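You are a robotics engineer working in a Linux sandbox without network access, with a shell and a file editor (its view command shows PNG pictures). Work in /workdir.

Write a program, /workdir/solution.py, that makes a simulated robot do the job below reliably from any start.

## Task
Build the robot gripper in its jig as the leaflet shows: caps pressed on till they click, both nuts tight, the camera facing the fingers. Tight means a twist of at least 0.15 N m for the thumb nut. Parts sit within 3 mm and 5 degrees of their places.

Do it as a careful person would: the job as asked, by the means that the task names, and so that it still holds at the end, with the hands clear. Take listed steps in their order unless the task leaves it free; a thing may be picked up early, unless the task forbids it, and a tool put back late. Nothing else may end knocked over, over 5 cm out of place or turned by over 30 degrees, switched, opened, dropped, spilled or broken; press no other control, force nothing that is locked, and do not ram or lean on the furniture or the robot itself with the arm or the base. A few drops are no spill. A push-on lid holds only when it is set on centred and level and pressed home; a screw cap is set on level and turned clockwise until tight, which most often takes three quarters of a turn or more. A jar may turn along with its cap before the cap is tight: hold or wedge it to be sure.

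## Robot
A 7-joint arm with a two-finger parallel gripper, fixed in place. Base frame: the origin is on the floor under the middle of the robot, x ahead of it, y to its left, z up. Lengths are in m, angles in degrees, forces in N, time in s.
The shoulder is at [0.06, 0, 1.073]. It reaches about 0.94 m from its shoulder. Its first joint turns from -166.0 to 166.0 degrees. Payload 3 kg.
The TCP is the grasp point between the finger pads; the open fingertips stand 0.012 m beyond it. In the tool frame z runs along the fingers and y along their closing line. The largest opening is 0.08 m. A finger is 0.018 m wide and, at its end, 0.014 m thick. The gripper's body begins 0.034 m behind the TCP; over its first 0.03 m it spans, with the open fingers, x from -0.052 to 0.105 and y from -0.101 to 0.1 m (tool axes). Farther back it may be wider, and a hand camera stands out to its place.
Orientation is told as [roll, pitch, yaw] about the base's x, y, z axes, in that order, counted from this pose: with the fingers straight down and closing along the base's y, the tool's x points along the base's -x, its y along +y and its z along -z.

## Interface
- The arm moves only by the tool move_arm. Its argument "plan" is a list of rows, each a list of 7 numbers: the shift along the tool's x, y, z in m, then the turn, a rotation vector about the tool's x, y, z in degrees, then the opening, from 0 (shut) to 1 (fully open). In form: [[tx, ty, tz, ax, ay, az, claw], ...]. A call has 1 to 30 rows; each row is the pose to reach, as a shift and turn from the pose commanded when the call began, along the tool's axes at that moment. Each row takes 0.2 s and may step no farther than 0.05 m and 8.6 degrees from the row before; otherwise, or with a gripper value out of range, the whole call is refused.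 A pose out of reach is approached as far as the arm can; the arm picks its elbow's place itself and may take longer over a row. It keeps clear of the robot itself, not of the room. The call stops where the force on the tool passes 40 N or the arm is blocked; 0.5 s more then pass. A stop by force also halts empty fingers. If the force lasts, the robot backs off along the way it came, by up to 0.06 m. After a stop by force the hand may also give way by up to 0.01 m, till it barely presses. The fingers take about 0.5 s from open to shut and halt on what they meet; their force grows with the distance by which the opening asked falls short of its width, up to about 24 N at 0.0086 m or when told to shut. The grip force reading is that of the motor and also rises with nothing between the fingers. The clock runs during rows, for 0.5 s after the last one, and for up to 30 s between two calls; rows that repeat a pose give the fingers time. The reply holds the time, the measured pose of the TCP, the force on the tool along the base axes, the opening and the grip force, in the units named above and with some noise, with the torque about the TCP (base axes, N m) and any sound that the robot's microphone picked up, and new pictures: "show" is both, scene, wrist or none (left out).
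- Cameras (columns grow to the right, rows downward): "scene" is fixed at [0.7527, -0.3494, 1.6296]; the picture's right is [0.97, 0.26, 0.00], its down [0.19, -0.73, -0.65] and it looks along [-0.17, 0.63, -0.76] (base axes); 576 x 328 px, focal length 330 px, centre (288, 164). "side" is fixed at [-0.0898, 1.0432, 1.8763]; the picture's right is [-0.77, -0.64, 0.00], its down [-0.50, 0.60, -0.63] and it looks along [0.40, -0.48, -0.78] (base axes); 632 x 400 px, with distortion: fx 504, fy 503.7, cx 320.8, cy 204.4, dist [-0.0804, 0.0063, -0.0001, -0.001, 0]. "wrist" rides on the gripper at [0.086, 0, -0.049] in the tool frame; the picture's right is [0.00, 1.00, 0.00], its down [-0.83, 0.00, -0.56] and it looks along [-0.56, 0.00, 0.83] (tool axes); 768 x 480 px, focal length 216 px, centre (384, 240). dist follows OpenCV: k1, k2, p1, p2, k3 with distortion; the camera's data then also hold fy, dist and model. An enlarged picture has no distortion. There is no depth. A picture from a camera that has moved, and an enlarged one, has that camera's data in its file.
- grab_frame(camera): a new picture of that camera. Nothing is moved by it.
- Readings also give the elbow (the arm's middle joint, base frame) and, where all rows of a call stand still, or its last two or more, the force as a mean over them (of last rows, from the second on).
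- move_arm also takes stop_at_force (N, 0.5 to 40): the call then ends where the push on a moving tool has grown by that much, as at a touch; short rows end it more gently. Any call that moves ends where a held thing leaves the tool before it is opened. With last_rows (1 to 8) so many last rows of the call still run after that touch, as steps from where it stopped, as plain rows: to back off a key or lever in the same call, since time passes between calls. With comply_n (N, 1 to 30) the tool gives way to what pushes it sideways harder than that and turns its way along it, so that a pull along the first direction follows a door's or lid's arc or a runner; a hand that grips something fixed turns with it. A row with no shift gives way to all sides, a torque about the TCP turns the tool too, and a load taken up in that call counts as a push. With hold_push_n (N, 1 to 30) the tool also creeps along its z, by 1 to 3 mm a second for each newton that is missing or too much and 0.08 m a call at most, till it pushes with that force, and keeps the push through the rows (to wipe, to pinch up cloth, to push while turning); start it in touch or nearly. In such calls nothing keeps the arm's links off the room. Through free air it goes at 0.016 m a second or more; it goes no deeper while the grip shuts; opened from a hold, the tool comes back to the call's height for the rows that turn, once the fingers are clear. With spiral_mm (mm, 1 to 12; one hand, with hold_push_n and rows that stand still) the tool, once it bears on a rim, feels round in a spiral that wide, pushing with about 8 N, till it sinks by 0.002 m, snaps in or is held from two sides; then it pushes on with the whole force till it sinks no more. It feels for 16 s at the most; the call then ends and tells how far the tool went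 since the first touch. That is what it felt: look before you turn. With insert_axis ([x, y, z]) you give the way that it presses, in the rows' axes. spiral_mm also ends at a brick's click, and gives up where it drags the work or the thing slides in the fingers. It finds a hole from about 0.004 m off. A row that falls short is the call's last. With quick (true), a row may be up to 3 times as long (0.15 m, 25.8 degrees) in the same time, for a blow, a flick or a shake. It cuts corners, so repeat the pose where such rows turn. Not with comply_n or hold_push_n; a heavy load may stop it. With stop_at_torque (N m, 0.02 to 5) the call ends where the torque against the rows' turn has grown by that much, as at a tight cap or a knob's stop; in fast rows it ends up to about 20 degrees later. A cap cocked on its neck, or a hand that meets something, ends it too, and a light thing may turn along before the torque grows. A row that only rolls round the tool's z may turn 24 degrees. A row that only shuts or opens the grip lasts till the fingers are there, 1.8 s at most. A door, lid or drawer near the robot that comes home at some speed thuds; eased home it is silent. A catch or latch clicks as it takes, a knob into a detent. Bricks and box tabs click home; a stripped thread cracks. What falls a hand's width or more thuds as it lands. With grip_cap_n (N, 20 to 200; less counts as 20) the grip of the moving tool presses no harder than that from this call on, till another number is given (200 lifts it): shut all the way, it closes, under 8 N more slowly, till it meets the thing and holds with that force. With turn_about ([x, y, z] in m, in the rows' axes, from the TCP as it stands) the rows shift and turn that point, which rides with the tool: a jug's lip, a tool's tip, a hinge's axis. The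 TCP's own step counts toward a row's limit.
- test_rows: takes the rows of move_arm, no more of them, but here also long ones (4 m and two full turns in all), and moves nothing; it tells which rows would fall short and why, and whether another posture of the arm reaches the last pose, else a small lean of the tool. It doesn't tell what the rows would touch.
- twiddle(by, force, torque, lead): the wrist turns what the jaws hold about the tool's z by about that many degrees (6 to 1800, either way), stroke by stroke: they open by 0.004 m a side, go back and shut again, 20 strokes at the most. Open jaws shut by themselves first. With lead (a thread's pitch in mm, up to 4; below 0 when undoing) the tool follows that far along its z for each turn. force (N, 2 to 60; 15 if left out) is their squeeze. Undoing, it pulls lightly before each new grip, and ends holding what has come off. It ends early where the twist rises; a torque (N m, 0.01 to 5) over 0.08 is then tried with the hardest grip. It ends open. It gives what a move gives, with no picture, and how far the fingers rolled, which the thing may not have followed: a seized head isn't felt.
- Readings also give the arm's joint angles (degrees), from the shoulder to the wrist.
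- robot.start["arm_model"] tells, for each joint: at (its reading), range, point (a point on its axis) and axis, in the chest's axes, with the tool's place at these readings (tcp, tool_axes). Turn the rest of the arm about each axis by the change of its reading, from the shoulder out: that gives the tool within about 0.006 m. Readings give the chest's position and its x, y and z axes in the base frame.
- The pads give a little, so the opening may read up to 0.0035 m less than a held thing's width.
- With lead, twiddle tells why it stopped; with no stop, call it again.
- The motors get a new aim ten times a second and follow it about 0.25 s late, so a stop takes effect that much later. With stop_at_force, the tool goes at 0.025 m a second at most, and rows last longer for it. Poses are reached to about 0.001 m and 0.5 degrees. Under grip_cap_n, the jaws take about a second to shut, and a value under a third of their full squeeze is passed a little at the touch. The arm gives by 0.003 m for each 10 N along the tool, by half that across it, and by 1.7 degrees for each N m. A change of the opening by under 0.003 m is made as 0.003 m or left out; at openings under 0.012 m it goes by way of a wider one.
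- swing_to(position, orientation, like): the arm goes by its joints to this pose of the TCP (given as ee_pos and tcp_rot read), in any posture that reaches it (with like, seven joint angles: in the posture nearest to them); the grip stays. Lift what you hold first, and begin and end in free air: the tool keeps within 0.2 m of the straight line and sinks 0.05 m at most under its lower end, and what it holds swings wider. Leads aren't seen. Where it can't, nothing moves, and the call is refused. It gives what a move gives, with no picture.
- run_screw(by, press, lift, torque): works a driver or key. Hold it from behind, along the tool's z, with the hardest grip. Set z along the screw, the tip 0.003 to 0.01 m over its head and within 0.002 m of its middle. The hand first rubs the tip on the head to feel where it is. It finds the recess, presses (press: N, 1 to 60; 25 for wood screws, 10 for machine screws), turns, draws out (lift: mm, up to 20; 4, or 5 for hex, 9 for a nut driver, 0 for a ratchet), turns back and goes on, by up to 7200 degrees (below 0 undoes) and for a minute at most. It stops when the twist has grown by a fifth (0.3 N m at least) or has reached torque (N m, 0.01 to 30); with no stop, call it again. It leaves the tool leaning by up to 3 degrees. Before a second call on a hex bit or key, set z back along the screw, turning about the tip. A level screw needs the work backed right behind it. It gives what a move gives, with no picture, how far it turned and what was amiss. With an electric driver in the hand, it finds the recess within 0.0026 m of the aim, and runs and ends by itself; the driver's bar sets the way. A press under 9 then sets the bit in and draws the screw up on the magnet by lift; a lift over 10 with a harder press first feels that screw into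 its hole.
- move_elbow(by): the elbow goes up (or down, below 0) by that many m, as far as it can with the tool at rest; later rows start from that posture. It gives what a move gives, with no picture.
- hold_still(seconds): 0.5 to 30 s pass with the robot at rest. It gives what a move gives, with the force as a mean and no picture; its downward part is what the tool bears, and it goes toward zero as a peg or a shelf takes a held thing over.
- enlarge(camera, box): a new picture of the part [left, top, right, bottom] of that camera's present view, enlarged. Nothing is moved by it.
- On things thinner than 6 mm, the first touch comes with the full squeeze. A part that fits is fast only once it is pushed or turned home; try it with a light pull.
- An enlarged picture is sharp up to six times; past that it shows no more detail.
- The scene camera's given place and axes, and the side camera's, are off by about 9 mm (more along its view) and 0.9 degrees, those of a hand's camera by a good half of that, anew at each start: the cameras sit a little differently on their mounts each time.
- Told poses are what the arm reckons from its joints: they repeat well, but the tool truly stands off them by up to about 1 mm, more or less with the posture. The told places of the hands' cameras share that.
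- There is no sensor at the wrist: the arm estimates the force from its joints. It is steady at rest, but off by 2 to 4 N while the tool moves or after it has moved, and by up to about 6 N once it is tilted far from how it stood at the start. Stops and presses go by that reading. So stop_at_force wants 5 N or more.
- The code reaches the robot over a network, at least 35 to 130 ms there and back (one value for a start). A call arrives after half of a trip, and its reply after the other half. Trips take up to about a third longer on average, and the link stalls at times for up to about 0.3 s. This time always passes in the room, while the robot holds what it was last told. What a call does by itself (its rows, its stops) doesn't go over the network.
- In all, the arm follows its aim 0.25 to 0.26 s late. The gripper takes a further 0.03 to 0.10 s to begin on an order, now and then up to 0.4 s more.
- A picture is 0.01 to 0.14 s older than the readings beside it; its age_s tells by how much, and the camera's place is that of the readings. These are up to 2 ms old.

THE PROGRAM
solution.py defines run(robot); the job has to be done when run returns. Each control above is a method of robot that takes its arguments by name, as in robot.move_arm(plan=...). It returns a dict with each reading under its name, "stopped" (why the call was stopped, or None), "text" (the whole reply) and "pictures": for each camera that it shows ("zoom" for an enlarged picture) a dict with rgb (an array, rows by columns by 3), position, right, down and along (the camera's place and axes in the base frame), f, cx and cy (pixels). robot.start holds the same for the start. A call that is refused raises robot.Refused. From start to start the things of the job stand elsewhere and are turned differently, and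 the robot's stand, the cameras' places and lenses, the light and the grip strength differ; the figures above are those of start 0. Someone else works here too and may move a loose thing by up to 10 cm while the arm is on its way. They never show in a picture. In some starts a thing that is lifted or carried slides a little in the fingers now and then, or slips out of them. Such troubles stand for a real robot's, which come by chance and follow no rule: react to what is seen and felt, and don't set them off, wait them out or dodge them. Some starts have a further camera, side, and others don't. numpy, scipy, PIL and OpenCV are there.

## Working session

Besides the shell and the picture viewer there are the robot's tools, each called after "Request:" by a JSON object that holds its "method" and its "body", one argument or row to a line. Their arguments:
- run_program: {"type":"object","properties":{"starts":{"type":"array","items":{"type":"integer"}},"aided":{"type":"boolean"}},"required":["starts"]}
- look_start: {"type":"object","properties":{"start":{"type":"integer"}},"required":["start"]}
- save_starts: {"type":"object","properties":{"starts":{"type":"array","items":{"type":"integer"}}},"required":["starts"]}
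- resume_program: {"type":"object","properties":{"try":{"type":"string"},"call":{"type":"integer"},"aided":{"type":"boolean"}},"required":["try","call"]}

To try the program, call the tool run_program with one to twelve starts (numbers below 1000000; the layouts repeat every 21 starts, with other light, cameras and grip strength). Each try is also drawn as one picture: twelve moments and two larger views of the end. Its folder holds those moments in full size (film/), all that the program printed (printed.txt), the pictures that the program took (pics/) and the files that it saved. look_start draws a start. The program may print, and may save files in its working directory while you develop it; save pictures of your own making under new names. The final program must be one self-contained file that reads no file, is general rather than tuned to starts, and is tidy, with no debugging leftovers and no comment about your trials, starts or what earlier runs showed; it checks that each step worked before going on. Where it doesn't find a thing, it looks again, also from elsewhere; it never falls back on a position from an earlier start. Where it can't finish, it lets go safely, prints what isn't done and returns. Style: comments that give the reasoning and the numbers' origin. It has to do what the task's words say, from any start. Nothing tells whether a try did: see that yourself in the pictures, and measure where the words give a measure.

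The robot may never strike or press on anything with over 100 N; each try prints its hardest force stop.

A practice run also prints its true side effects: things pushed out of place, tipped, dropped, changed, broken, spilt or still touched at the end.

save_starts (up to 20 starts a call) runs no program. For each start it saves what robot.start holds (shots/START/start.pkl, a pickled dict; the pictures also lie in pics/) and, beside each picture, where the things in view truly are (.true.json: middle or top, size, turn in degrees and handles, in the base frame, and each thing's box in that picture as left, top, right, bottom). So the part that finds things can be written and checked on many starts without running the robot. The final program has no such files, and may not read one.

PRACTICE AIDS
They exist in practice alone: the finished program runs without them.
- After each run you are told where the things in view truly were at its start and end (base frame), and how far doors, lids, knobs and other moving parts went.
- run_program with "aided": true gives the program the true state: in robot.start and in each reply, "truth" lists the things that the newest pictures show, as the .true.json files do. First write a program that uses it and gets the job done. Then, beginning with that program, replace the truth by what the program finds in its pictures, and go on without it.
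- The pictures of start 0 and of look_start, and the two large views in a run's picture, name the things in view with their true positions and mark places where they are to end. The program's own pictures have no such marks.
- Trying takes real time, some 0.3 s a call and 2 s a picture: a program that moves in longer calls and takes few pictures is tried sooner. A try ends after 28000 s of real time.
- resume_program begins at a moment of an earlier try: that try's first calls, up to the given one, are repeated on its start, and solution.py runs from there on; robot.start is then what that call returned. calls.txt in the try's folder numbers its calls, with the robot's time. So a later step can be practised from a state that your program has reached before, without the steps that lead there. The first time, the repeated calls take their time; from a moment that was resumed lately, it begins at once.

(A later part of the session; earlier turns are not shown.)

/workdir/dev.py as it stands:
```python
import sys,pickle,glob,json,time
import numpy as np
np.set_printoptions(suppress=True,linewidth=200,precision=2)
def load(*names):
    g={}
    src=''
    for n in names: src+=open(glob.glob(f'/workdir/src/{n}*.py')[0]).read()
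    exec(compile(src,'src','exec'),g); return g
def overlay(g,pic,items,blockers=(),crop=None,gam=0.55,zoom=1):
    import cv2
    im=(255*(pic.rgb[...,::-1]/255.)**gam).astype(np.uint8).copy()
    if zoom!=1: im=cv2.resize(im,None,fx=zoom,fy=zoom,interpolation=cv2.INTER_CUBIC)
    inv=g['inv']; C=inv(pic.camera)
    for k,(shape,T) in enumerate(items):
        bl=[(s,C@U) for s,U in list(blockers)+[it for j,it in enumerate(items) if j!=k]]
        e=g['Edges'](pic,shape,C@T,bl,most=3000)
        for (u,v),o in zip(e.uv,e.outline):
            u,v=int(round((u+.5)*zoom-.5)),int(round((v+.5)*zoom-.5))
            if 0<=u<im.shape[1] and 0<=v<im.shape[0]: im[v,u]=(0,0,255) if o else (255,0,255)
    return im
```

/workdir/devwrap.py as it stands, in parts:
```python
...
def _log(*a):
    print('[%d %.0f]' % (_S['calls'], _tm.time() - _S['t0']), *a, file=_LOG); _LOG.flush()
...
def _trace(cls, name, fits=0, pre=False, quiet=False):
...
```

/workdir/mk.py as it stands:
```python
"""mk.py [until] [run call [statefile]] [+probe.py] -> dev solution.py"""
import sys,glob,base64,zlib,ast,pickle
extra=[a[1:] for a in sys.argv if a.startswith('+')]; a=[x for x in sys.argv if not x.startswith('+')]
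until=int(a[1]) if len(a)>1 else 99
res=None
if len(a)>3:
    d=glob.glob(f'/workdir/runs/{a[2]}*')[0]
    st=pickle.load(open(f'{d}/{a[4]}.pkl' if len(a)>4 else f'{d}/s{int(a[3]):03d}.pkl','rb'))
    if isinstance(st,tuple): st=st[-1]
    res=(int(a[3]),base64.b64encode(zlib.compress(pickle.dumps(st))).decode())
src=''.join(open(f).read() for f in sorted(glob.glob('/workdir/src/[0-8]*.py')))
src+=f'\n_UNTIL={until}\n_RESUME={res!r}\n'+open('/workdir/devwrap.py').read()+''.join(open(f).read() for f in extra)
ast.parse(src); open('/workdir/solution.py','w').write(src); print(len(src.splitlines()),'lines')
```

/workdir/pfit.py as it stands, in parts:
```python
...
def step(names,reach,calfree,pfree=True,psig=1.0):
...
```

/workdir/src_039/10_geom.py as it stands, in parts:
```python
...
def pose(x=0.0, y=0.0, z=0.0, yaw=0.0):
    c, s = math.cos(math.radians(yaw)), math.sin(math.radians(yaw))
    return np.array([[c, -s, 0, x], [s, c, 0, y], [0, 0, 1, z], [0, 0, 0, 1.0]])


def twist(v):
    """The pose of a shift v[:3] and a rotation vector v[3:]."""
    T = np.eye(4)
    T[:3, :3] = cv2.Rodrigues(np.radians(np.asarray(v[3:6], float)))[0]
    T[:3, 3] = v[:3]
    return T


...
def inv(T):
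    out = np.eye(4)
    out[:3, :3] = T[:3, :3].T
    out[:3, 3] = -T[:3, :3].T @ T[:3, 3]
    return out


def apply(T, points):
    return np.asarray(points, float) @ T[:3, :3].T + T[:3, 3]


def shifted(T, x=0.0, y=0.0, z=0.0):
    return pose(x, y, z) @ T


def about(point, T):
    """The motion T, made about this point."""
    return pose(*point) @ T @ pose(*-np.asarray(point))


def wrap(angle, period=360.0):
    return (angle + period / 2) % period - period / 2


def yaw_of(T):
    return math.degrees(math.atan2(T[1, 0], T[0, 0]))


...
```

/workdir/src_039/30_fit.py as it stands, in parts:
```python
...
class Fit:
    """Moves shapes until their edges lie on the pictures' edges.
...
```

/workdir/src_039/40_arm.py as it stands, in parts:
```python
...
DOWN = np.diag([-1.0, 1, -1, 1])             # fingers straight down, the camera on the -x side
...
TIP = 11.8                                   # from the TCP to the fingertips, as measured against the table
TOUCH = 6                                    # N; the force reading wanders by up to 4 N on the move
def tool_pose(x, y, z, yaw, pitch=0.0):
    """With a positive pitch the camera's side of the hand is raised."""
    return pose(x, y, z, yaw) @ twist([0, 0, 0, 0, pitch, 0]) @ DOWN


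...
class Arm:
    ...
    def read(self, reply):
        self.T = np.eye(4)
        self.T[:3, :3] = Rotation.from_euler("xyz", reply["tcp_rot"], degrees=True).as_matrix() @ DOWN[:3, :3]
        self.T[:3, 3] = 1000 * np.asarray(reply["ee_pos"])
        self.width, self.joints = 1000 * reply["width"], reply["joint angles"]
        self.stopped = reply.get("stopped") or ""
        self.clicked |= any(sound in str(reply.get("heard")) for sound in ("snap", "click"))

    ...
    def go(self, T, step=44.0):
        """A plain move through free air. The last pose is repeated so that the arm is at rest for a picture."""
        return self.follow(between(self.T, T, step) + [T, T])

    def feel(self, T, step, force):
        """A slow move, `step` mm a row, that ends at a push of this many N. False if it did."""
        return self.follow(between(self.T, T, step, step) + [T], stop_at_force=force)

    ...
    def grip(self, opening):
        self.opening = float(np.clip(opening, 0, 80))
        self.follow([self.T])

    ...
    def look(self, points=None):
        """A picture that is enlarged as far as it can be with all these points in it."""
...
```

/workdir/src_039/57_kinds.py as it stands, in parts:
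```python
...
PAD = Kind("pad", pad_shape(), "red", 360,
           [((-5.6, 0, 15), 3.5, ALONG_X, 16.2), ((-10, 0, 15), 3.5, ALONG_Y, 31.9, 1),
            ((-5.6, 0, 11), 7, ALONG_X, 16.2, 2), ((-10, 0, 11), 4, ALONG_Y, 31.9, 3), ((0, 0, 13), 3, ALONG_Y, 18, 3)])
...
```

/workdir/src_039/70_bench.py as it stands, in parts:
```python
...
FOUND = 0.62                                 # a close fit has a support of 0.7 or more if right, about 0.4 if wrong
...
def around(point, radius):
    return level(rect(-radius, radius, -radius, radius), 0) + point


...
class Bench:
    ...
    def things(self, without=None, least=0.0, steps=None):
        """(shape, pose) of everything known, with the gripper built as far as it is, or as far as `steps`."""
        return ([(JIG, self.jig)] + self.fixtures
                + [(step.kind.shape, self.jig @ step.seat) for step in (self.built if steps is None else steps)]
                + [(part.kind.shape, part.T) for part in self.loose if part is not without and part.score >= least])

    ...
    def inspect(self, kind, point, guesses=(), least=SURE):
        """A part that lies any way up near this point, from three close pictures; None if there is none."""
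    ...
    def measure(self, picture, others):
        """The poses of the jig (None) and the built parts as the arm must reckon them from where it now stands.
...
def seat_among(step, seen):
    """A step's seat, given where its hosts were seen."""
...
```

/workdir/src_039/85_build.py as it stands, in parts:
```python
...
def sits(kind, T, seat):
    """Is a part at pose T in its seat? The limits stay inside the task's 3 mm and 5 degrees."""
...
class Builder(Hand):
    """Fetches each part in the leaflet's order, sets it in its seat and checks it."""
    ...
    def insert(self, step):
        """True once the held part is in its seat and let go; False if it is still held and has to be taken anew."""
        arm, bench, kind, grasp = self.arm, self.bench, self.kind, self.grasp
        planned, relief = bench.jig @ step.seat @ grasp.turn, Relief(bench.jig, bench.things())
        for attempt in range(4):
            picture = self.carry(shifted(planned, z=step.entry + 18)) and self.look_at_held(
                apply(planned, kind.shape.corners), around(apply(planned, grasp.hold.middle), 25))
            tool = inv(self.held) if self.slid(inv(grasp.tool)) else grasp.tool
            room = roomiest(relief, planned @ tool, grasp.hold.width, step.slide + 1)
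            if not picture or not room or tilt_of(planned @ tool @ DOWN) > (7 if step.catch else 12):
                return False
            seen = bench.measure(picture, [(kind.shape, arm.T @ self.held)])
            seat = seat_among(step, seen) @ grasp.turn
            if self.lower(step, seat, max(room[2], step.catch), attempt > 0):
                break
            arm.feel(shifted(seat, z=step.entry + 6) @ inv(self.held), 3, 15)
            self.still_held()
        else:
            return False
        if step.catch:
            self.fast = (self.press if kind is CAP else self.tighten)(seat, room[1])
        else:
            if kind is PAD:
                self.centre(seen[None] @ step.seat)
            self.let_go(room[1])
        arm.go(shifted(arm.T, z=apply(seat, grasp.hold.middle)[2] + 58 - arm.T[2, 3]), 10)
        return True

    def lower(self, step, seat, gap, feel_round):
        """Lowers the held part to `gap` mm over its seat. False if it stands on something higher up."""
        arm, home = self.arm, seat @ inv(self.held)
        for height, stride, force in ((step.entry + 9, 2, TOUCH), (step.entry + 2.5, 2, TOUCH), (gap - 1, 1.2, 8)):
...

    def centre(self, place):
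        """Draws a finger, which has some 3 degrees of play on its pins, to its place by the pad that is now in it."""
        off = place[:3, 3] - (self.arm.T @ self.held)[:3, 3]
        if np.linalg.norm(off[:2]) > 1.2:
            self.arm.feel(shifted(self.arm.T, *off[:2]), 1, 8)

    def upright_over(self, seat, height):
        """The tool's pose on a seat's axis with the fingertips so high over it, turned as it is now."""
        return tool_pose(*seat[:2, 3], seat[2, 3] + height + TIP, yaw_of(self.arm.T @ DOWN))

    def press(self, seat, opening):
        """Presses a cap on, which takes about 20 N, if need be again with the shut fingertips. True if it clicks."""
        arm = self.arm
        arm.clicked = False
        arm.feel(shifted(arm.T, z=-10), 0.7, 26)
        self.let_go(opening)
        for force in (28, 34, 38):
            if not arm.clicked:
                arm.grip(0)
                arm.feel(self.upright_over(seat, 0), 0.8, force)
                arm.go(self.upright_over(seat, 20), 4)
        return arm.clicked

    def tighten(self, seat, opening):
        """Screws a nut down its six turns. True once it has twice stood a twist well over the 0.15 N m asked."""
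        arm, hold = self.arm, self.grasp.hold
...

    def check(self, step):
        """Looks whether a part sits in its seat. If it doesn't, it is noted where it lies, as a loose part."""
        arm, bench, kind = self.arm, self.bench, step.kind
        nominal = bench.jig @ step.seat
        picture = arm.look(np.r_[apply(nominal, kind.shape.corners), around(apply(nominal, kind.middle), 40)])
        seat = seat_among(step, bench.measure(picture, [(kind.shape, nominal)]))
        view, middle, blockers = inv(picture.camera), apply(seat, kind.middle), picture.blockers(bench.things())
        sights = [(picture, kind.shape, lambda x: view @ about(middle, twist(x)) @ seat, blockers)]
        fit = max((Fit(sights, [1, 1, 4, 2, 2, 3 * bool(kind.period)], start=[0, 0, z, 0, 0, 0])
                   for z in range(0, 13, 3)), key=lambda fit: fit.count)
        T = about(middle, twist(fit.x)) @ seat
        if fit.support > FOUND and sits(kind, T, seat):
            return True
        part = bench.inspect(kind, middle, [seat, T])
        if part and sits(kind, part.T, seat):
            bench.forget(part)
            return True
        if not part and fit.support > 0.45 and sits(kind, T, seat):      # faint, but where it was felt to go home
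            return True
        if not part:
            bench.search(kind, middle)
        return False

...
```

```bash
cd /workdir && python - <<'EOF'
p='src/85_build.py'; s=open(p).read()
old=s[s.index('    def centre(self, place):'):s.index('    def upright_over')]
new='''    def centre(self, place):
        """Draws a finger to its place by the pad that is now in it, and lifts the jaws, lest they drag it off again."""
        off = place[:3, 3] - (self.arm.T @ self.held)[:3, 3]
        self.arm.feel(shifted(self.arm.T, *off[:2], 1.5), 1, 8)

    def true_up(self, step):
        """A finger has some 3 degrees of play on its pins, 3 mm at its pad. Jaws that shut on the pad centre both."""
        arm, over, hold = self.arm, self.arm.T, PAD.holds[0]
        for _ in range(3):
            jig, seat, T, support = self.sight(step)
            place, yaw = jig @ step.seat, yaw_of(over @ DOWN)
            off = apply(T, PAD.middle) - apply(place, PAD.middle)
            if support < FOUND or not sits(PAD, T, seat) or np.linalg.norm(off[:2]) < 1.3:
                return
            tips = apply(place, (hold.middle[0], 0, step.entry + 0.8))           # just over the finger's top
            tool = tool_pose(*tips + (0, 0, TIP), yaw + wrap(yaw_of(place) + 90 - yaw, 180))
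            arm.grip(hold.width + 10)
            arm.go(shifted(tool, z=15), 10)
            if arm.feel(tool, 2, TOUCH):
                arm.grip(0)
                arm.grip(hold.width + 10)
            arm.feel(shifted(tool, z=15), 4, 15)
            arm.go(over, 10)

'''
s=s.replace(old,new)
s=s.replace('''- arm.T[2, 3]), 10)
        return True

    def lower''','''- arm.T[2, 3]), 10)
        if kind is PAD:
            self.true_up(step)
        return True

    def lower''')
old=s[s.index('    def check(self, step):'):s.index('        part = bench.inspect(kind, middle, [seat, T])')]
new='''    def sight(self, step):
        """Looks at a step's place: the jig and the seat as seen, the part's best pose there and its support."""
        bench, kind = self.bench, step.kind
        nominal = bench.jig @ step.seat
        picture = self.arm.look(np.r_[apply(nominal, kind.shape.corners), around(apply(nominal, kind.middle), 40)])
        seen = bench.measure(picture, [(kind.shape, nominal)])
        seat = seat_among(step, seen)
        view, middle, blockers = inv(picture.camera), apply(seat, kind.middle), picture.blockers(bench.things())
        sights = [(picture, kind.shape, lambda x: view @ about(middle, twist(x)) @ seat, blockers)]
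        fit = max((Fit(sights, [1, 1, 4, 2, 2, 3 * bool(kind.period)], start=[0, 0, z, 0, 0, 0])
                   for z in range(0, 13, 3)), key=lambda fit: fit.count)
        return seen[None], seat, about(middle, twist(fit.x)) @ seat, fit.support

    def check(self, step):
        """Looks whether a part sits in its seat. If it doesn't, it is noted where it lies, as a loose part."""
        bench, kind = self.bench, step.kind
        _, seat, T, support = self.sight(step)
        if support > FOUND and sits(kind, T, seat):
            return True
        middle = apply(seat, kind.middle)
'''
s=s.replace(old,new).replace("if not part and fit.support > 0.45 and sits(kind, T, seat):      # faint","if not part and support > 0.45 and sits(kind, T, seat):          # faint")
open(p,'w').write(s)
EOF
grep -n "fit\.\|support" src/85_build.py; cat devwrap.py | head -120
```

```text
122:            jig, seat, T, support = self.sight(step)
125:            if support < FOUND or not sits(PAD, T, seat) or np.linalg.norm(off[:2]) < 1.3:
180:        """Looks at a step's place: the jig and the seat as seen, the part's best pose there and its support."""
189:                   for z in range(0, 13, 3)), key=lambda fit: fit.count)
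190:        return seen[None], seat, about(middle, twist(fit.x)) @ seat, fit.support
195:        _, seat, T, support = self.sight(step)
196:        if support > FOUND and sits(kind, T, seat):
203:        if not part and support > 0.45 and sits(kind, T, seat):          # faint, but where it was felt to go home


# ================================================================ DEV ONLY
import pickle as _pk, time as _tm, base64 as _b64, traceback as _tb, zlib as _zl
np.set_printoptions(suppress=True, linewidth=200, precision=2)
_LOG = open('log.txt', 'w'); _S = dict(calls=0, pics=0, t0=_tm.time(), pic=None, builder=None)
def _log(*a):
    print('[%d %.0f]' % (_S['calls'], _tm.time() - _S['t0']), *a, file=_LOG); _LOG.flush()
class _Robot:
    def __init__(s, r): s._r = r; s.start = r.start; s.Refused = r.Refused
    def __getattr__(s, n):
        f = getattr(s._r, n)
        def g(**k):
            _S['calls'] += 1
            r = f(**k)
            if n not in ('enlarge', 'grab_frame'):
                extra = {a: b for a, b in r.items() if a not in ('clock','ee_pos','tcp_rot','wrist_force','moment','width','finger_force','joint angles','elbow','chest position','chest axes','text','pictures','stopped','truth','mean force') and b is not None and not a.startswith(('joints allow','stopped in'))}
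                _log('   ', n, len(k.get('plan', ())), {a: b for a, b in k.items() if a != 'plan'} or '', 't%.0f' % r['clock'], np.array(r['ee_pos']) * 1000, np.array(r['tcp_rot']), 'F', np.array(r['wrist_force']), 'w%.1f' % (r['width'] * 1000), 'g%.0f' % r['finger_force'], 'J', np.array(r['joint angles']).round().astype(int), 'STOP ' + str(r['stopped']).split('; the commanded')[0] if r.get('stopped') else '', extra or '')
                if n != 'move_arm' or 'spiral_mm' in k or 'click' in r['text'] or 'thud' in r['text']: _log('      TEXT', r['text'][:900].replace('\n', ' | '))
            return r
        return g
_look = Arm.look
def _look2(s, points=None):
    p = _look(s, points); p.n = _S['calls']; _S['pic'] = p
    _pk.dump((dict(rgb=cv2.imencode('.png', p.rgb)[1], f=p.f, cx=p.cx + .5, cy=p.cy + .5), p.tool, s.mount, p.width, _state(_S['builder'])), open('p%03d.pkl' % p.n, 'wb'))
    _log('    look f=%.0f' % p.f); return p
Arm.look = _look2
_fit = Fit.__init__
def _fit2(s, *a, **k):
    _fit(s, *a, **k); _S.setdefault('fits', []).append(s)
Fit.__init__ = _fit2
def _draw(name, fits):
    p = _S['pic']; im = (255 * (p.rgb[..., ::-1] / 255.) ** 0.6).astype(np.uint8).copy()
    for f in fits:
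        for e, place in getattr(f, 'seen', []):
            if e.picture is not p: continue
            T = place(f.x); uv = p.pixels(apply(T, e.points)); ok = (e.weight > 0) & (np.abs(e.misses(T)) < 0.3)
            for (u, v), o in zip(np.rint(uv).astype(int), ok):
                if 0 <= u < im.shape[1] and 0 <= v < im.shape[0]: im[v, u] = (0, 255, 0) if o else (0, 0, 255)
    cv2.putText(im, name, (4, 14), 0, 0.5, (0, 255, 255), 1)
    cv2.imwrite('o%03d_%s.jpg' % (p.n, name.split()[0]), im, [1, 92])
def _fmt(v):
    if isinstance(v, np.ndarray) and v.shape == (4, 4):
        be = _S['builder'].bench
        U = inv(be.jig) @ v if be.jig is not None else v
        return str(np.r_[U[:3, 3], yaw_of(U), tilt_of(U)].round(1))
    if isinstance(v, np.ndarray) and v.shape == (3,):
        be = _S['builder'].bench
        return str((apply(inv(be.jig), v) if be.jig is not None else v).round(1))
    if isinstance(v, Loose): return '%s %.2f %s' % (v.kind.name, v.score, _fmt(v.T))
    if isinstance(v, Grasp): return 'grasp(hold %s w%s tool %s lean %.0f open %.1f cost %.1f turn %s)' % (v.hold.middle, v.hold.width, np.r_[v.tool[:3, 3], yaw_of(v.tool @ DOWN)].round(1), tilt_of(v.tool @ DOWN), v.opening, v.cost, None if v.turn is None else round(yaw_of(v.turn)))
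    if isinstance(v, (Step, Kind)): return v.name
    if isinstance(v, tuple): return '(' + ', '.join(_fmt(x) for x in v) + ')'
    if isinstance(v, (list, dict, Picture)): return '.'
    if isinstance(v, float): return '%.2f' % v
    return str(v) if len(str(v)) < 80 else '.'
def _trace(cls, name, fits=0, pre=False, quiet=False):
    f = getattr(cls, name) if cls else globals()[name]
    def g(*a, **k):
        s = a[0]; args = a[1:] if cls else [x for x in a if isinstance(x, (Kind, Step))]
        if pre: _log('>', name, *[_fmt(x) for x in args])
        n0 = len(_S.setdefault('fits', [])); t = _tm.process_time(); pic0 = _S['pic']
        h0 = getattr(s, 'held', None)
        try: r = f(*a, **k)
        except Lost: _log('<', name, 'LOST'); raise
        if name == 'look_at_held': pv = apply(h0, s.grasp.hold.middle); _log('      HELD', s.kind.name, s.grasp.hold.middle, untwist(pose(*-pv) @ s.held @ inv(h0) @ pose(*pv)))
        if name == 'close_on': seen = inv(s.arm.T) @ a[1].T; _log('      OFF', apply(seen, a[2].hold.middle) - apply(inv(a[2].tool), a[2].hold.middle), 'width', s.arm.width)
        dt = _tm.process_time() - t
        if not quiet or dt > 3: _log('<', name, *[_fmt(x) for x in args], '->', _fmt(r), 'cpu %.1f' % dt)
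        fs = _S['fits'][n0:]
        if fits:
            best = sorted(fs, key=lambda q: -q.count)
            for q in best[:fits]: _log('      fit sup %.2f share %.2f n %d x' % (q.support, q.share, q.count), q.x[:30], 'err', q.error[:6])
            if fs and _S['pic'] is not None: _draw(name + ' ' + ' '.join(_fmt(x) for x in args)[:40], best[:1])
        if fits or name in ('review', 'set_up', 'find_fixtures', 'search'): del _S['fits'][n0:]
        if name == 'find_fixtures': _log('      fixtures', *[_fmt(T) for _, T in s.fixtures], 'jig', np.r_[s.jig[:3, 3], yaw_of(s.jig)], 'mount', untwist(inv(s.arm.told_mount) @ s.arm.mount))
        return r
    setattr(cls, name, g) if cls else globals().__setitem__(name, g)
_KINDS = {st.kind.name: st.kind for st in STEPS}
def _state(b):
    be = b.bench; shapes = [f[0] for f in FIXTURES]
    return dict(mount=b.arm.mount, told=b.arm.told_mount, lens={k: v for k, v in b.arm.lens.items() if k in ('f', 'cx', 'cy')}, opening=b.arm.opening, jig=be.jig, T=b.arm.T, width=b.arm.width,
                fixtures=[(shapes.index(s), T) for s, T in be.fixtures], loose=[(p.score, p.kind.name, p.T) for p in be.loose], built=[STEPS.index(s) for s in be.built],
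                kind=b.kind and b.kind.name, held=b.held, grasp=b.grasp and (tuple(b.grasp.hold), *b.grasp[1:]))
def _restore(b, st):
    be = b.bench; a = b.arm
    a.mount, a.told_mount, a.opening = st['mount'], st['told'], st['opening']; a.lens = dict(st['lens'], rgb=np.zeros((480, 768, 3), np.uint8))
    be.jig = st['jig']; be.fixtures = [(FIXTURES[k][0], T) for k, T in st['fixtures']]
    be.loose = [Loose(s, _KINDS[n], T) for s, n, T in st['loose']]; be.built = [STEPS[k] for k in st['built']]
    b.kind = st['kind'] and _KINDS[st['kind']]; b.held = st['held']; b.grasp = st['grasp'] and Grasp(Hold(*st['grasp'][0]), *st['grasp'][1:])
def _save():
    b = _S['builder']
    if b.kind is None:
        _pk.dump(_state(b), open('s%03d.pkl' % _S['calls'], 'wb')); _log('SAVED', _S['calls'], 'built', len(b.bench.built))
for _n in ('set_up', 'find_fixtures', 'confirm'): _trace(Bench, _n)
_trace(Bench, 'review', quiet=True); _trace(Bench, 'travel', quiet=True)
for _n in ('inspect', 'search'): _trace(Bench, _n, pre=True)
_trace(Bench, 'refit', 2); _trace(Bench, 'measure', 1); _trace(None, 'find_pose', 3); _trace(None, 'resting_place'); _trace(None, 'drag_plan')
for _n in ('look_at_held', 'check'): _trace(Builder, _n, 1)
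for _n in ('close_on', 'lower', 'next_part'): _trace(Builder, _n)
for _n in ('shut_in', 'suited', 'choose'): _trace(Builder, _n, quiet=True)
for _n in ('do', 'pick', 'put_down', 'insert', 'press', 'tighten', 'recover', 'centre', 'withdraw', 'drag'): _trace(Builder, _n, pre=True)
_sits = sits
def sits(kind, T, seat):
    off = inv(seat) @ T; r = _sits(kind, T, seat)
    _log('      SITS', kind.name, r, apply(off, kind.middle) - kind.middle, 'yaw %.1f tilt %.1f' % (yaw_of(off), tilt_of(off))); return r
_init = Builder.__init__
def _init2(s, robot):
    if _RESUME:
        robot.start = dict(robot.start, pictures={'wrist': dict(right=[1, 0, 0], down=[0, 1, 0], along=[0, 0, 1], position=[0, 0, 0])})
    _S['builder'] = s; _init(s, robot)
    do = s.do
    def do2(step):
        if step in s.bench.built: return
        _save(); _log('      loose', '; '.join(_fmt(x) for x in s.bench.loose))
        if STEPS.index(step) >= _UNTIL: raise GiveUp('dev stop')
        return do(step)
    s.do = do2
    if _RESUME:
        _restore(s, _pk.loads(_zl.decompress(_b64.b64decode(_RESUME[1])))); _S['calls'] = _RESUME[0]
```

```bash
cd /workdir && cat > probes/pad.py <<'EOF'

_sight = Builder.sight; _forced = set()
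def _sight2(s, step):
    jig, seat, T, sup = _sight(s, step)
    if step.kind is PAD:
        _log('      PADOFF', step.name, apply(inv(jig) @ T, PAD.middle) - apply(step.seat, PAD.middle), 'yaw %.1f sup %.2f' % (wrap(yaw_of(inv(jig @ step.seat) @ T)), sup))
        if step not in _forced:
            _forced.add(step); return shifted(jig, x=0.0) @ pose(0, 0, 0), shifted(seat, x=4), shifted(T, x=4), sup
    return jig, seat, T, sup
Builder.sight = _sight2
_trace(Builder, 'true_up', pre=True)
EOF
python - <<'EOF'
from dev import *
g=load('00','10','20','30','40','50','55','57')
print([(i,s.name) for i,s in enumerate(g['STEPS'])][12:18])
EOF
python mk.py 15 +probes/pad.py
```

```text
[(12, 'cap of the left guide link'), (13, 'right pad'), (14, 'left pad'), (15, 'cover'), (16, 'right nut'), (17, 'left nut')]
2323 lines
```

Request:
{"method": "run_program", "body": {
  "starts": [27,28,65,66,69,71]
}}

```text
start 27: the program ran to its end; ended at 663 s after 335 calls; force stops 0; side effects: none; picture: runs/040_start27/film.png
truly, at the start (base frame, m): gripper frame middle [0.307, 0.746, 0.764], turned -45.0 degrees; servo middle [0.18, 0.629, 0.76], turned -56.0 degrees; pinion middle [0.202, 0.525, 0.744], turned 49.0 degrees; gear link middle [0.104, 0.693, 0.748], turned 123.0 degrees; guide link middle [0.415, 0.599, 0.748], turned -26.0 degrees; finger middle [0.295, 0.554, 0.743], turned 133.0 degrees; finger pad middle [0.614, 0.403, 0.745], turned 14.0 degrees; gear link middle [0.481, 0.176, 0.748], turned -75.0 degrees; guide link middle [0.621, 0.507, 0.748], turned -81.0 degrees; finger middle [0.538, 0.301, 0.743], turned -5.0 degrees; finger pad middle [0.672, 0.033, 0.745], turned 109.0 degrees; cover middle [0.749, 0.186,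 0.745], turned 142.0 degrees; wrist camera middle [0.49, 0.675, 0.753], turned -37.0 degrees; pin cap middle [0.73, 0.329, 0.741], turned 16.0 degrees; pin cap middle [0.709, 0.467, 0.741], turned -136.0 degrees; pin cap middle [0.612, 0.139, 0.741], turned -118.0 degrees
truly, at the end (base frame, m): gripper frame middle [0.429, 0.443, 0.796], turned -45.0 degrees; servo middle [0.427, 0.429, 0.774], turned -45.0 degrees; pinion middle [0.433, 0.422, 0.798], turned -45.0 degrees; gear link middle [0.432, 0.49, 0.802], turned 85.0 degrees; guide link middle [0.501, 0.476, 0.802], turned 5.0 degrees; finger middle [0.475, 0.549, 0.807], turned -45.0 degrees; finger pad middle [0.548, 0.527, 0.812], turned -45.0 degrees; gear link middle [0.476, 0.445, 0.802], turned 5.0 degrees; guide link middle [0.462, 0.515, 0.802], turned 85.0 degrees; finger middle [0.535, 0.489, 0.807], turned -45.0 degrees; finger pad middle [0.514, 0.563, 0.812], turned 134.0 degrees; cover middle [0.749, 0.186, 0.745], turned 142.0 degrees; wrist camera middle [0.49, 0.675, 0.753], turned -37.0 degrees; pin cap middle [0.435, 0.524, 0.815], turned 42.0 degrees; pin cap middle [0.528, 0.478, 0.815], turned -179.0 degrees; pin cap middle [0.464, 0.542, 0.815], turned -82.0 degrees
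Stopped: dev stop
Not done: cover, right nut, left nut, camera
built 15 calls 335 real 825 s cpu 66 rss 359

start 28: the program ran to its end; ended at 711 s after 356 calls; force stops 0; side effects: none; picture: runs/040_start28/film.png
truly, at the start (base frame, m): gripper frame middle [0.144, 0.564, 0.764], turned -151.0 degrees; servo middle [0.036, 0.628, 0.76], turned -113.0 degrees; pinion middle [0.028, 0.703, 0.744], turned 48.0 degrees; gear link middle [-0.015, 0.764, 0.748], turned -163.0 degrees; guide link middle [0.357, 0.657, 0.748], turned 125.0 degrees; finger middle [0.229, 0.804, 0.743], turned -166.0 degrees; finger pad middle [0.49, 0.565, 0.745], turned -152.0 degrees; gear link middle [0.433, 0.29, 0.748], turned -100.0 degrees; guide link middle [0.263, 0.496, 0.748], turned -107.0 degrees; finger middle [0.635, 0.404, 0.743], turned -22.0 degrees; finger pad middle [0.486, 0.226, 0.745], turned -80.0 degrees; cover middle [0.587, 0.253, 0.745], turned 136.0 degrees; wrist camera middle [0.185, 0.691, 0.753], turned 152.0 degrees; pin cap middle [0.702, 0.293, 0.741], turned -3.0 degrees; pin cap middle [0.629, 0.119, 0.741], turned 116.0 degrees; pin cap middle [0.264, 0.334, 0.741], turned 150.0 degrees
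truly, at the end (base frame, m): gripper frame middle [0.358, 0.443, 0.796], turned -45.0 degrees; servo middle [0.356, 0.429, 0.774], turned -45.0 degrees; pinion middle [0.363, 0.423, 0.798], turned -45.0 degrees; gear link middle [0.361, 0.49, 0.802], turned 84.0 degrees; guide link middle [0.391, 0.515, 0.802], turned 84.0 degrees; finger middle [0.404, 0.549, 0.807], turned -45.0 degrees; finger pad middle [0.478, 0.526, 0.812], turned -45.0 degrees; gear link middle [0.405, 0.445, 0.802], turned 4.0 degrees; guide link middle [0.43, 0.476, 0.802], turned 4.0 degrees; finger middle [0.464, 0.488, 0.807], turned -45.0 degrees; finger pad middle [0.443, 0.562, 0.812], turned 135.0 degrees; cover middle [0.587, 0.253, 0.745], turned 136.0 degrees; wrist camera middle [0.185, 0.691, 0.753], turned 152.0 degrees; pin cap middle [0.457, 0.477, 0.815], turned 30.0 degrees; pin cap middle [0.393, 0.542, 0.815], turned 150.0 degrees; pin cap middle [0.439, 0.448, 0.815], turned 135.0 degrees
Stopped: dev stop
Not done: cover, right nut, left nut, camera
built 15 calls 356 real 824 s cpu 65 rss 387

start 65: the program ran to its end; ended at 795 s after 378 calls; force stops 0; side effects: none; picture: runs/040_start65/film.png
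truly, at the start (base frame, m): gripper frame middle [0.282, 0.495, 0.764], turned -32.0 degrees; servo middle [0.454, 0.65, 0.76], turned -64.0 degrees; pinion middle [0.153, 0.697, 0.744], turned 136.0 degrees; gear link middle [0.55, 0.597, 0.748], turned -18.0 degrees; guide link middle [0.657, 0.491, 0.748], turned -83.0 degrees; finger middle [0.35, 0.638, 0.743], turned -159.0 degrees; finger pad middle [0.483, 0.236, 0.745], turned 164.0 degrees; gear link middle [0.536, 0.17, 0.748], turned 141.0 degrees; guide link middle [0.833, 0.099, 0.748], turned -56.0 degrees; finger middle [0.72, 0.232, 0.743], turned 79.0 degrees; finger pad middle [0.552, 0.358, 0.745], turned 142.0 degrees; cover middle [0.691, 0.044, 0.745], turned -135.0 degrees; wrist camera middle [0.145, 0.528, 0.753], turned -42.0 degrees; pin cap middle [0.786, 0.039, 0.741], turned -70.0 degrees; pin cap middle [0.838, 0.276, 0.741], turned 138.0 degrees; pin cap middle [0.527, 0.264, 0.741], turned -132.0 degrees
truly, at the end (base frame, m): gripper frame middle [0.464, 0.407, 0.796], turned -45.0 degrees; servo middle [0.462, 0.394, 0.774], turned -45.0 degrees; pinion middle [0.469, 0.387, 0.798], turned -46.0 degrees; gear link middle [0.467, 0.454, 0.802], turned 85.0 degrees; guide link middle [0.536, 0.44, 0.802], turned 5.0 degrees; finger middle [0.51, 0.513, 0.807], turned -45.0 degrees; finger pad middle [0.549, 0.526, 0.812], turned 135.0 degrees; gear link middle [0.511, 0.41, 0.802], turned 5.0 degrees; guide link middle [0.497, 0.479, 0.802], turned 85.0 degrees; finger middle [0.57, 0.453, 0.807], turned -45.0 degrees; finger pad middle [0.583, 0.491, 0.812], turned -45.0 degrees; cover middle [0.691, 0.044, 0.745], turned -135.0 degrees; wrist camera middle [0.145,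 0.528, 0.753], turned -42.0 degrees; pin cap middle [0.5, 0.506, 0.815], turned -25.0 degrees; pin cap middle [0.47, 0.488, 0.815], turned 164.0 degrees; pin cap middle [0.545, 0.413, 0.815], turned -116.0 degrees
Stopped: dev stop
Not done: cover, right nut, left nut, camera
built 15 calls 378 real 928 s cpu 82 rss 386

start 66: the program ran to its end; ended at 768 s after 379 calls; force stops 1, the hardest at 40 N; side effects: none; picture: runs/040_start66/film.png
truly, at the start (base frame, m): gripper frame middle [0.277, 0.445, 0.764], turned -40.0 degrees; servo middle [0.251, 0.68, 0.76], turned 85.0 degrees; pinion middle [0.422, 0.671, 0.744], turned -101.0 degrees; gear link middle [0.395, 0.565, 0.748], turned 114.0 degrees; guide link middle [0.191, 0.623, 0.748], turned -68.0 degrees; finger middle [0.203, 0.832, 0.743], turned -133.0 degrees; finger pad middle [0.798, 0.188, 0.745], turned -37.0 degrees; gear link middle [0.723, 0.243, 0.748], turned -129.0 degrees; guide link middle [0.749, 0.351, 0.748], turned 4.0 degrees; finger middle [0.55, 0.341, 0.743], turned 139.0 degrees; finger pad middle [0.673, 0.48, 0.745], turned -123.0 degrees; cover middle [0.903, 0.133, 0.745], turned 51.0 degrees; wrist camera middle [0.327, 0.74, 0.753], turned -72.0 degrees; pin cap middle [0.706, 0.049, 0.741], turned 77.0 degrees; pin cap middle [0.442, 0.234, 0.741], turned 109.0 degrees; pin cap middle [0.668, 0.35, 0.741], turned -152.0 degrees
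truly, at the end (base frame, m): gripper frame middle [0.464, 0.408, 0.796], turned -45.0 degrees; servo middle [0.462, 0.394, 0.774], turned -45.0 degrees; pinion middle [0.468, 0.387, 0.798], turned 135.0 degrees; gear link middle [0.466, 0.455, 0.802], turned 86.0 degrees; guide link middle [0.497, 0.479, 0.802], turned 85.0 degrees; finger middle [0.51, 0.513, 0.807], turned -46.0 degrees; finger pad middle [0.548, 0.526, 0.812], turned 135.0 degrees; gear link middle [0.511, 0.41, 0.802], turned 5.0 degrees; guide link middle [0.536, 0.441, 0.802], turned 5.0 degrees; finger middle [0.57, 0.454, 0.807], turned -45.0 degrees; finger pad middle [0.583, 0.492, 0.812], turned -45.0 degrees; cover middle [0.903, 0.133, 0.745], turned 51.0 degrees; wrist camera middle [0.327, 0.74, 0.753], turned -72.0 degrees; pin cap middle [0.499, 0.507, 0.815], turned 123.0 degrees; pin cap middle [0.563, 0.443, 0.815], turned 124.0 degrees; pin cap middle [0.545, 0.413, 0.815], turned -137.0 degrees
Stopped: dev stop
Not done: cover, right nut, left nut, camera
built 15 calls 379 real 914 s cpu 80 rss 381

start 69: the program ran to its end; ended at 868 s after 413 calls; force stops 0; side effects: none; picture: runs/040_start69/film.png
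truly, at the start (base frame, m): gripper frame middle [0.307, 0.746, 0.764], turned -45.0 degrees; servo middle [0.18, 0.629, 0.76], turned -56.0 degrees; pinion middle [0.202, 0.525, 0.744], turned 49.0 degrees; gear link middle [0.104, 0.693, 0.748], turned 123.0 degrees; guide link middle [0.415, 0.599, 0.748], turned -26.0 degrees; finger middle [0.295, 0.554, 0.743], turned 133.0 degrees; finger pad middle [0.614, 0.403, 0.745], turned 14.0 degrees; gear link middle [0.481, 0.176, 0.748], turned -75.0 degrees; guide link middle [0.621, 0.507, 0.748], turned -81.0 degrees; finger middle [0.538, 0.301, 0.743], turned -5.0 degrees; finger pad middle [0.672, 0.033, 0.745], turned 109.0 degrees; cover middle [0.749, 0.186, 0.745], turned 142.0 degrees; wrist camera middle [0.49, 0.675, 0.753], turned -37.0 degrees; pin cap middle [0.73, 0.329, 0.741], turned 16.0 degrees; pin cap middle [0.709, 0.467, 0.741], turned -136.0 degrees; pin cap middle [0.612, 0.139, 0.741], turned -118.0 degrees
truly, at the end (base frame, m): gripper frame middle [0.429, 0.443, 0.796], turned -45.0 degrees; servo middle [0.427, 0.429, 0.774], turned -45.0 degrees; pinion middle [0.434, 0.422, 0.798], turned -46.0 degrees; gear link middle [0.431, 0.49, 0.802], turned 85.0 degrees; guide link middle [0.501, 0.476, 0.802], turned 5.0 degrees; finger middle [0.475, 0.549, 0.807], turned -45.0 degrees; finger pad middle [0.549, 0.527, 0.812], turned -45.0 degrees; gear link middle [0.476, 0.446, 0.802], turned 5.0 degrees; guide link middle [0.462, 0.515, 0.802], turned 85.0 degrees; finger middle [0.535, 0.489, 0.807], turned -45.0 degrees; finger pad middle [0.514, 0.562, 0.812], turned 135.0 degrees; cover middle [0.749, 0.186, 0.745], turned 142.0 degrees; wrist camera middle [0.49, 0.675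, 0.753], turned -37.0 degrees; pin cap middle [0.434, 0.524, 0.815], turned 43.0 degrees; pin cap middle [0.528, 0.478, 0.815], turned -179.0 degrees; pin cap middle [0.464, 0.542, 0.815], turned -81.0 degrees
Stopped: dev stop
Not done: cover, right nut, left nut, camera
built 15 calls 413 real 1008 s cpu 95 rss 405

start 71: the program ran to its end; ended at 755 s after 373 calls; force stops 0; side effects: none; picture: runs/040_start71/film.png
truly, at the start (base frame, m): gripper frame middle [0.592, 0.105, 0.764], turned 134.0 degrees; servo middle [0.441, 0.213, 0.76], turned -119.0 degrees; pinion middle [0.45, -0.057, 0.744], turned 134.0 degrees; gear link middle [0.681, 0.345, 0.748], turned 99.0 degrees; guide link middle [0.748, -0.135, 0.748], turned 97.0 degrees; finger middle [0.531, 0.311, 0.743], turned 177.0 degrees; finger pad middle [0.429, -0.224, 0.745], turned 80.0 degrees; gear link middle [0.494, -0.332, 0.748], turned 47.0 degrees; guide link middle [0.539, -0.208, 0.748], turned -1.0 degrees; finger middle [0.709, -0.213, 0.743], turned 101.0 degrees; finger pad middle [0.614, -0.229, 0.745], turned -83.0 degrees; cover middle [0.618, -0.391, 0.745], turned -90.0 degrees; wrist camera middle [0.643, 0.239, 0.753], turned 115.0 degrees; pin cap middle [0.748, -0.367, 0.741], turned 87.0 degrees; pin cap middle [0.463, -0.105, 0.741], turned -131.0 degrees; pin cap middle [0.679, -0.309, 0.741], turned -58.0 degrees
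truly, at the end (base frame, m): gripper frame middle [0.567, -0.09, 0.796], turned -90.0 degrees; servo middle [0.556, -0.098, 0.774], turned -90.0 degrees; pinion middle [0.555, -0.108, 0.798], turned 89.0 degrees; gear link middle [0.601, -0.059, 0.802], turned 40.0 degrees; guide link middle [0.64, -0.062, 0.802], turned 40.0 degrees; finger middle [0.674, -0.048, 0.807], turned -90.0 degrees; finger pad middle [0.711, -0.066, 0.812], turned 90.0 degrees; gear link middle [0.601, -0.122, 0.802], turned -41.0 degrees; guide link middle [0.64, -0.118, 0.802], turned -41.0 degrees; finger middle [0.672, -0.133, 0.807], turned -90.0 degrees; finger pad middle [0.709, -0.115, 0.812], turned -90.0 degrees; cover middle [0.618, -0.391, 0.745], turned -90.0 degrees; wrist camera middle [0.656, 0.139, 0.747], turned 140.0 degrees; pin cap middle [0.628, -0.037, 0.815], turned 117.0 degrees; pin cap middle [0.627, -0.144, 0.815], turned -113.0 degrees; pin cap middle [0.661, -0.136, 0.815], turned -39.0 degrees
Stopped: dev stop
Not done: cover, right nut, left nut, camera
built 15 calls 373 real 856 s cpu 74 rss 402
```

```bash
cd /workdir; for d in runs/040_*; do echo $d; grep -h "PADOFF" $d/log.txt | cut -c1-100; done; grep -n "STOP.*40\|passed 40\|force on the tool" runs/040_start66/log.txt | cut -c1-260 | head
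```

```text
runs/040_start27
[299 760]       PADOFF right pad [ 2.42 -0.28  0.79] yaw -1.7 sup 0.85
[307 772]       PADOFF right pad [-0.47 -0.73  0.48] yaw 0.4 sup 0.81
[308 774]       PADOFF right pad [-0.48 -0.73  0.49] yaw 0.4 sup 0.84
[325 812]       PADOFF left pad [ 0.12 -0.18  0.74] yaw -1.0 sup 0.89
[333 821]       PADOFF left pad [ 0.18 -0.05  0.64] yaw -0.6 sup 0.89
[334 823]       PADOFF left pad [ 0.17 -0.1   0.68] yaw -0.6 sup 0.90
runs/040_start28
[298 725]       PADOFF right pad [ 1.36 -0.49  1.4 ] yaw -1.5 sup 0.92
[306 737]       PADOFF right pad [ 1.18 -1.11  1.42] yaw -0.5 sup 0.95
[314 749]       PADOFF right pad [-0.1  -1.37  1.24] yaw -0.6 sup 0.91
[322 762]       PADOFF right pad [ 0.49 -1.32  1.25] yaw 0.1 sup 0.96
[340 800]       PADOFF left pad [-1.44  0.27  0.39] yaw 1.1 sup 0.82
[346 808]       PADOFF left pad [-1.58  0.14  0.35] yaw 1.3 sup 0.81
[354 820]       PADOFF left pad [ 0.35 -0.34  0.34] yaw -0.4 sup 0.81
[355 821]       PADOFF left pad [ 0.34 -0.33  0.32] yaw -0.4 sup 0.81
runs/040_start65
[319 803]       PADOFF right pad [-0.15 -1.14  0.19] yaw 0.5 sup 0.92
[327 816]       PADOFF right pad [-0.22 -1.21  0.29] yaw 0.4 sup 0.93
[328 817]       PADOFF right pad [-0.22 -1.2   0.29] yaw 0.5 sup 0.92
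[368 912]       PADOFF left pad [-0.3  -0.12  0.08] yaw 0.2 sup 0.86
[376 924]       PADOFF left pad [ 0.76 -0.28  0.12] yaw -0.3 sup 0.90
[377 926]       PADOFF left pad [ 0.76 -0.29  0.06] yaw -0.3 sup 0.91
runs/040_start66
[329 832]       PADOFF right pad [ 2.35 -0.21  0.59] yaw -1.8 sup 0.85
[337 842]       PADOFF right pad [-0.78 -0.84  0.59] yaw 0.4 sup 0.84
[338 844]       PADOFF right pad [-0.78 -0.82  0.58] yaw 0.4 sup 0.83
[361 888]       PADOFF left pad [ 0.12 -0.74  1.13] yaw -0.1 sup 0.90
[369 900]       PADOFF left pad [-1.1  -0.82  1.32] yaw 0.0 sup 0.87
[377 911]       PADOFF left pad [ 0.99 -0.58  1.2 ] yaw -0.5 sup 0.91
[378 912]       PADOFF left pad [ 0.98 -0.6   1.15] yaw -0.5 sup 0.93
runs/040_start69
[343 870]       PADOFF right pad [0.68 0.1  0.38] yaw -0.1 sup 0.82
[351 881]       PADOFF right pad [ 0.82 -0.34  0.55] yaw 0.1 sup 0.84
[352 882]       PADOFF right pad [ 0.82 -0.32  0.49] yaw 0.1 sup 0.83
[403 991]       PADOFF left pad [-0.97 -0.61  0.56] yaw -0.1 sup 0.87
[411 1004]       PADOFF left pad [ 0.64 -0.83  0.74] yaw -0.4 sup 0.87
[412 1005]       PADOFF left pad [ 0.66 -0.81  0.71] yaw -0.4 sup 0.87
runs/040_start71
[314 753]       PADOFF right pad [-0.57 -1.73  0.5 ] yaw 0.6 sup 0.94
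[322 768]       PADOFF right pad [-0.93 -1.77  0.4 ] yaw 0.3 sup 0.99
[330 783]       PADOFF right pad [-0.22 -1.66  0.54] yaw 0.1 sup 0.96
[338 796]       PADOFF right pad [-0.07 -1.85  0.56] yaw -0.0 sup 0.98
[355 832]       PADOFF left pad [-2.58  0.03  0.66] yaw 2.2 sup 0.94
[363 841]       PADOFF left pad [ 1.34 -0.8   0.72] yaw -0.2 sup 0.92
[371 852]       PADOFF left pad [ 0.69 -0.78  0.71] yaw -0.3 sup 0.91
[372 854]       PADOFF left pad [ 0.67 -0.74  0.72] yaw -0.3 sup 0.91
495:[211 533]     move_arm 1  t460 [222.5 799.4 759.5] [  0.3 -15.1  47.2] F [-0.9 -0.9  0.2] w43.4 g0 J [ 65  75  28  53 -46  48  52] STOP stopped in row 1: the force on the tool passed its limit at 40 N (the readings are from after the stop) {'stops so far':
853:[350 869]     move_arm 14 {'stop_at_force': 8} t728 [547.  526.4 839.3] [  -0.9    0.  -135.7] F [-2.   0.1  2.1] w14.7 g25 J [  25   50   28   84  -26   53 -164] STOP stopped in row 7: the force on the tool changed by as much as was asked {'stops so far':
```

```bash
cd /workdir && sed -n 478,525p runs/040_start66/log.txt | cut -c1-250
```

```text
[205 522] < do right finger -> None cpu 1.2
[205 522] SAVED 205 built 8
[205 522]       loose camera 0.85 [-333.1  115.5    0.   -27.1    0. ]; blue finger 0.81 [-530.8  104.4    0.   -87.6    0. ]; cap 0.95 [ 188.  -142.     0.    45.1    0. ]; cap 0.95 [ 107.5 -156.     0.    45.1    0. ]; nut 0.69 [160.6 -94.9   0.   
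[205 522] > do left finger
[205 523] < next_part left finger -> blue finger 0.81 [-530.8  104.4    0.   -87.6    0. ] cpu 0.0
[205 523] > pick blue finger 0.81 [-530.8  104.4    0.   -87.6    0. ]
[206 527]     move_arm 21  t454 [209.3 781.6 831.7] [  0.  -15.2  47.5] F [-0.2 -0.1 -1.7] w43.5 g0 J [ 60  62  31  68 -47  49  56]  
[207 528]     look f=840
[207 528] < refit blue finger 0.81 [-530.8  104.4    0.   -87.6    0. ] . . -> blue finger 1.00 [-532.   105.5   -1.3  -87.6    0. ] cpu 0.0
[207 528]       fit sup 0.97 share 0.93 n 444 x [-0.08  1.51 -1.33  0.    0.   -0.06] err [0.06 0.09 0.09 0.   0.   0.05]
[207 528]       fit sup 0.97 share 0.93 n 440 x [ 0.91  1.   -1.33  0.    0.    0.13] err [0.06 0.09 0.09 0.   0.   0.05]
[207 528] < confirm blue finger 0.81 [-530.8  104.4    0.   -87.6    0. ] -> blue finger 1.00 [-532.   105.5   -1.3  -87.6    0. ] cpu 0.3
[208 530]     move_arm 10  t457 [223.6 799.7 777.3] [ -0.2 -14.8  47.3] F [-1.4 -1.4 -0.4] w43.5 g0 J [ 64  73  29  54 -46  50  52]  
[209 531]     move_arm 8 {'stop_at_force': 6} t460 [222.9 799.2 759.1] [  0.2 -15.1  47.2] F [-1.  -0.5 -0.2] w43.5 g0 J [ 65  75  28  53 -46  48  52]  
[210 532]     look f=794
[210 532] < refit blue finger 1.00 [-532.   105.5   -1.3  -87.6    0. ] . . -> blue finger 1.00 [-531.8  105.2   -0.5  -87.5    0. ] cpu 0.0
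[210 532]       fit sup 0.99 share 0.95 n 428 x [-0.05 -0.23  0.8   0.    0.    0.13] err [0.07 0.09 0.05 0.   0.   0.07]
[211 533]     move_arm 1  t460 [222.5 799.4 759.5] [  0.3 -15.1  47.2] F [-0.9 -0.9  0.2] w43.4 g0 J [ 65  75  28  53 -46  48  52] STOP stopped in row 1: the force on the tool passed its limit at 40 N (the readings are from after the stop) {'stops so
[212 534]     move_arm 1  t461 [222.6 799.3 759.3] [  0.3 -15.1  47.2] F [-0.3 -0.7 -0.1] w44.5 g0 J [ 65  75  28  53 -46  48  52]  {'stops so far': '1, the hardest at 40 N'}
[212 534]       OFF [-0.16 -0.56 -0.44] width 44.5
[212 534] < close_on blue finger 1.00 [-531.8  105.2   -0.5  -87.5    0. ] grasp(hold (21.5, 83.5, 14) w34 tool [ 21.9  83.5  25.1 180. ] lean 15 open 44.0 cost 5.3 turn None) -> False cpu 0.0
[213 535]     move_arm 4  t463 [222.7 799.3 778. ] [  0.3 -15.   47.2] F [-1.4  0.6 -2.4] w44.5 g0 J [ 64  72  28  55 -46  49  52]  {'stops so far': '1, the hardest at 40 N'}
[214 536]     move_arm 3  t464 [222.6 799.4 778. ] [  0.3 -15.1  47.2] F [-1.4  0.6 -2.4] w44.5 g0 J [ 64  72  28  55 -46  49  52]  {'stops so far': '1, the hardest at 40 N'}
[215 537]     move_arm 8 {'stop_at_force': 6} t466 [223.6 799.2 759.7] [ -0.4 -15.1  47.4] F [-1.3  1.1 -0.6] w44.5 g0 J [ 65  75  28  53 -46  49  52]  {'stops so far': '1, the hardest at 40 N'}
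[216 538]     look f=786
[216 538] < refit blue finger 1.00 [-531.8  105.2   -0.5  -87.5    0. ] . . -> blue finger 1.00 [-532.4  105.4   -0.6  -87.6    0. ] cpu 0.0
[216 538]       fit sup 0.99 share 0.95 n 431 x [-0.27  0.56 -0.12  0.    0.   -0.11] err [0.07 0.09 0.05 0.   0.   0.07]
[217 539]     move_arm 1  t467 [223.7 799.2 759.7] [ -0.4 -15.1  47.4] F [-1.3  1.  -0.6] w33.3 g24 J [ 65  75  28  53 -46  49  52]  {'stops so far': '1, the hardest at 40 N'}
[217 539]       OFF [ 0.46  1.04 -0.08] width 33.300000000000004
[217 539] < close_on blue finger 1.00 [-532.4  105.4   -0.6  -87.6    0. ] grasp(hold (21.5, 83.5, 14) w34 tool [ 21.9  83.5  25.1 180. ] lean 15 open 44.0 cost 5.3 turn None) -> True cpu 0.0
[217 539] < pick blue finger 0.81 [-530.8  104.4    0.   -87.6    0. ] -> True cpu 0.5
[217 539] > put_down
[217 539] < resting_place blue finger -> ([-518.2  -97.     0.     5.1    0. ], 44.00, 0.00) cpu 0.2
[218 545]     move_arm 22  t472 [113.  768.8 778.4] [  0.1 -15.  139.8] F [-2.3  0.6  0.5] w33.3 g25 J [ 51  75  51  70 -48  49 -38]  {'stops so far': '1, the hardest at 40 N'}
[219 546]     move_arm 3  t474 [113.2 769.9 775.8] [  0.1 -15.  140.3] F [-1.3  0.   0.5] w33.3 g25 J [ 51  75  51  70 -48  49 -39]  {'stops so far': '1, the hardest at 40 N'}
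[220 548]     look f=841
[220 548]       HELD blue finger (21.5, 83.5, 14) [ 0.03  0.   -0.25 -0.36  0.03  0.07]
[220 548] < look_at_held -> . cpu 0.1
[220 548]       fit sup 0.98 share 0.95 n 409 x [ 0.03  0.   -0.25 -0.36  0.03  0.07] err [0.17 0.05 0.14 0.09 0.21 0.11]
[221 550]     move_arm 13 {'stop_at_force': 6} t477 [112.3 769.3 759.8] [ -0.5 -15.1 140.1] F [-1.9  1.3  1. ] w33.3 g25 J [ 52  76  50  69 -49  47 -39]  {'stops so far': '1, the hardest at 40 N'}
[222 551]     move_arm 1  t478 [112.3 769.3 759.8] [ -0.5 -15.1 140.1] F [-1.9  1.3  1.1] w44.3 g0 J [ 52  76  50  69 -49  47 -39]  {'stops so far': '1, the hardest at 40 N'}
[223 553]     move_arm 5 {'stop_at_force': 15} t479 [114.8 767.7 771.4] [ -0.5 -15.1 140.1] F [-1.7 -2.  -0.5] w44.3 g0 J [ 51  75  50  71 -48  48 -38]  {'stops so far': '1, the hardest at 40 N'}
[223 553] < put_down -> None cpu 0.3
[223 553] < next_part left finger -> blue finger 1.00 [-518.2  -97.     0.     5.1    0. ] cpu 0.0
[223 553] > pick blue finger 1.00 [-518.2  -97.     0.     5.1    0. ]
[224 554]     move_arm 2  t480 [114.4 767.4 778.4] [ -0.5 -15.1 140.1] F [-3.2 -0.7 -0.8] w44.3 g0 J [ 51  74  51  71 -48  48 -38]  {'stops so far': '1, the hardest at 40 N'}
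[225 556]     move_arm 22  t486 [ 60.7 731.8 823.9] [-0.2  0.  36.8] F [-1.6 -0.3  0.3] w26.2 g0 J [ 65  57  34  78 -35  56  70]  {'stops so far': '1, the hardest at 40 N'}
[226 558]     move_arm 1  t486 [ 59.1 732.8 823.5] [ 0.2 -0.1 36.8] F [-1.   0.7 -0.4] w26.2 g0 J [ 65  57  34  78 -35  56  70]  {'stops so far': '1, the hardest at 40 N'}
```

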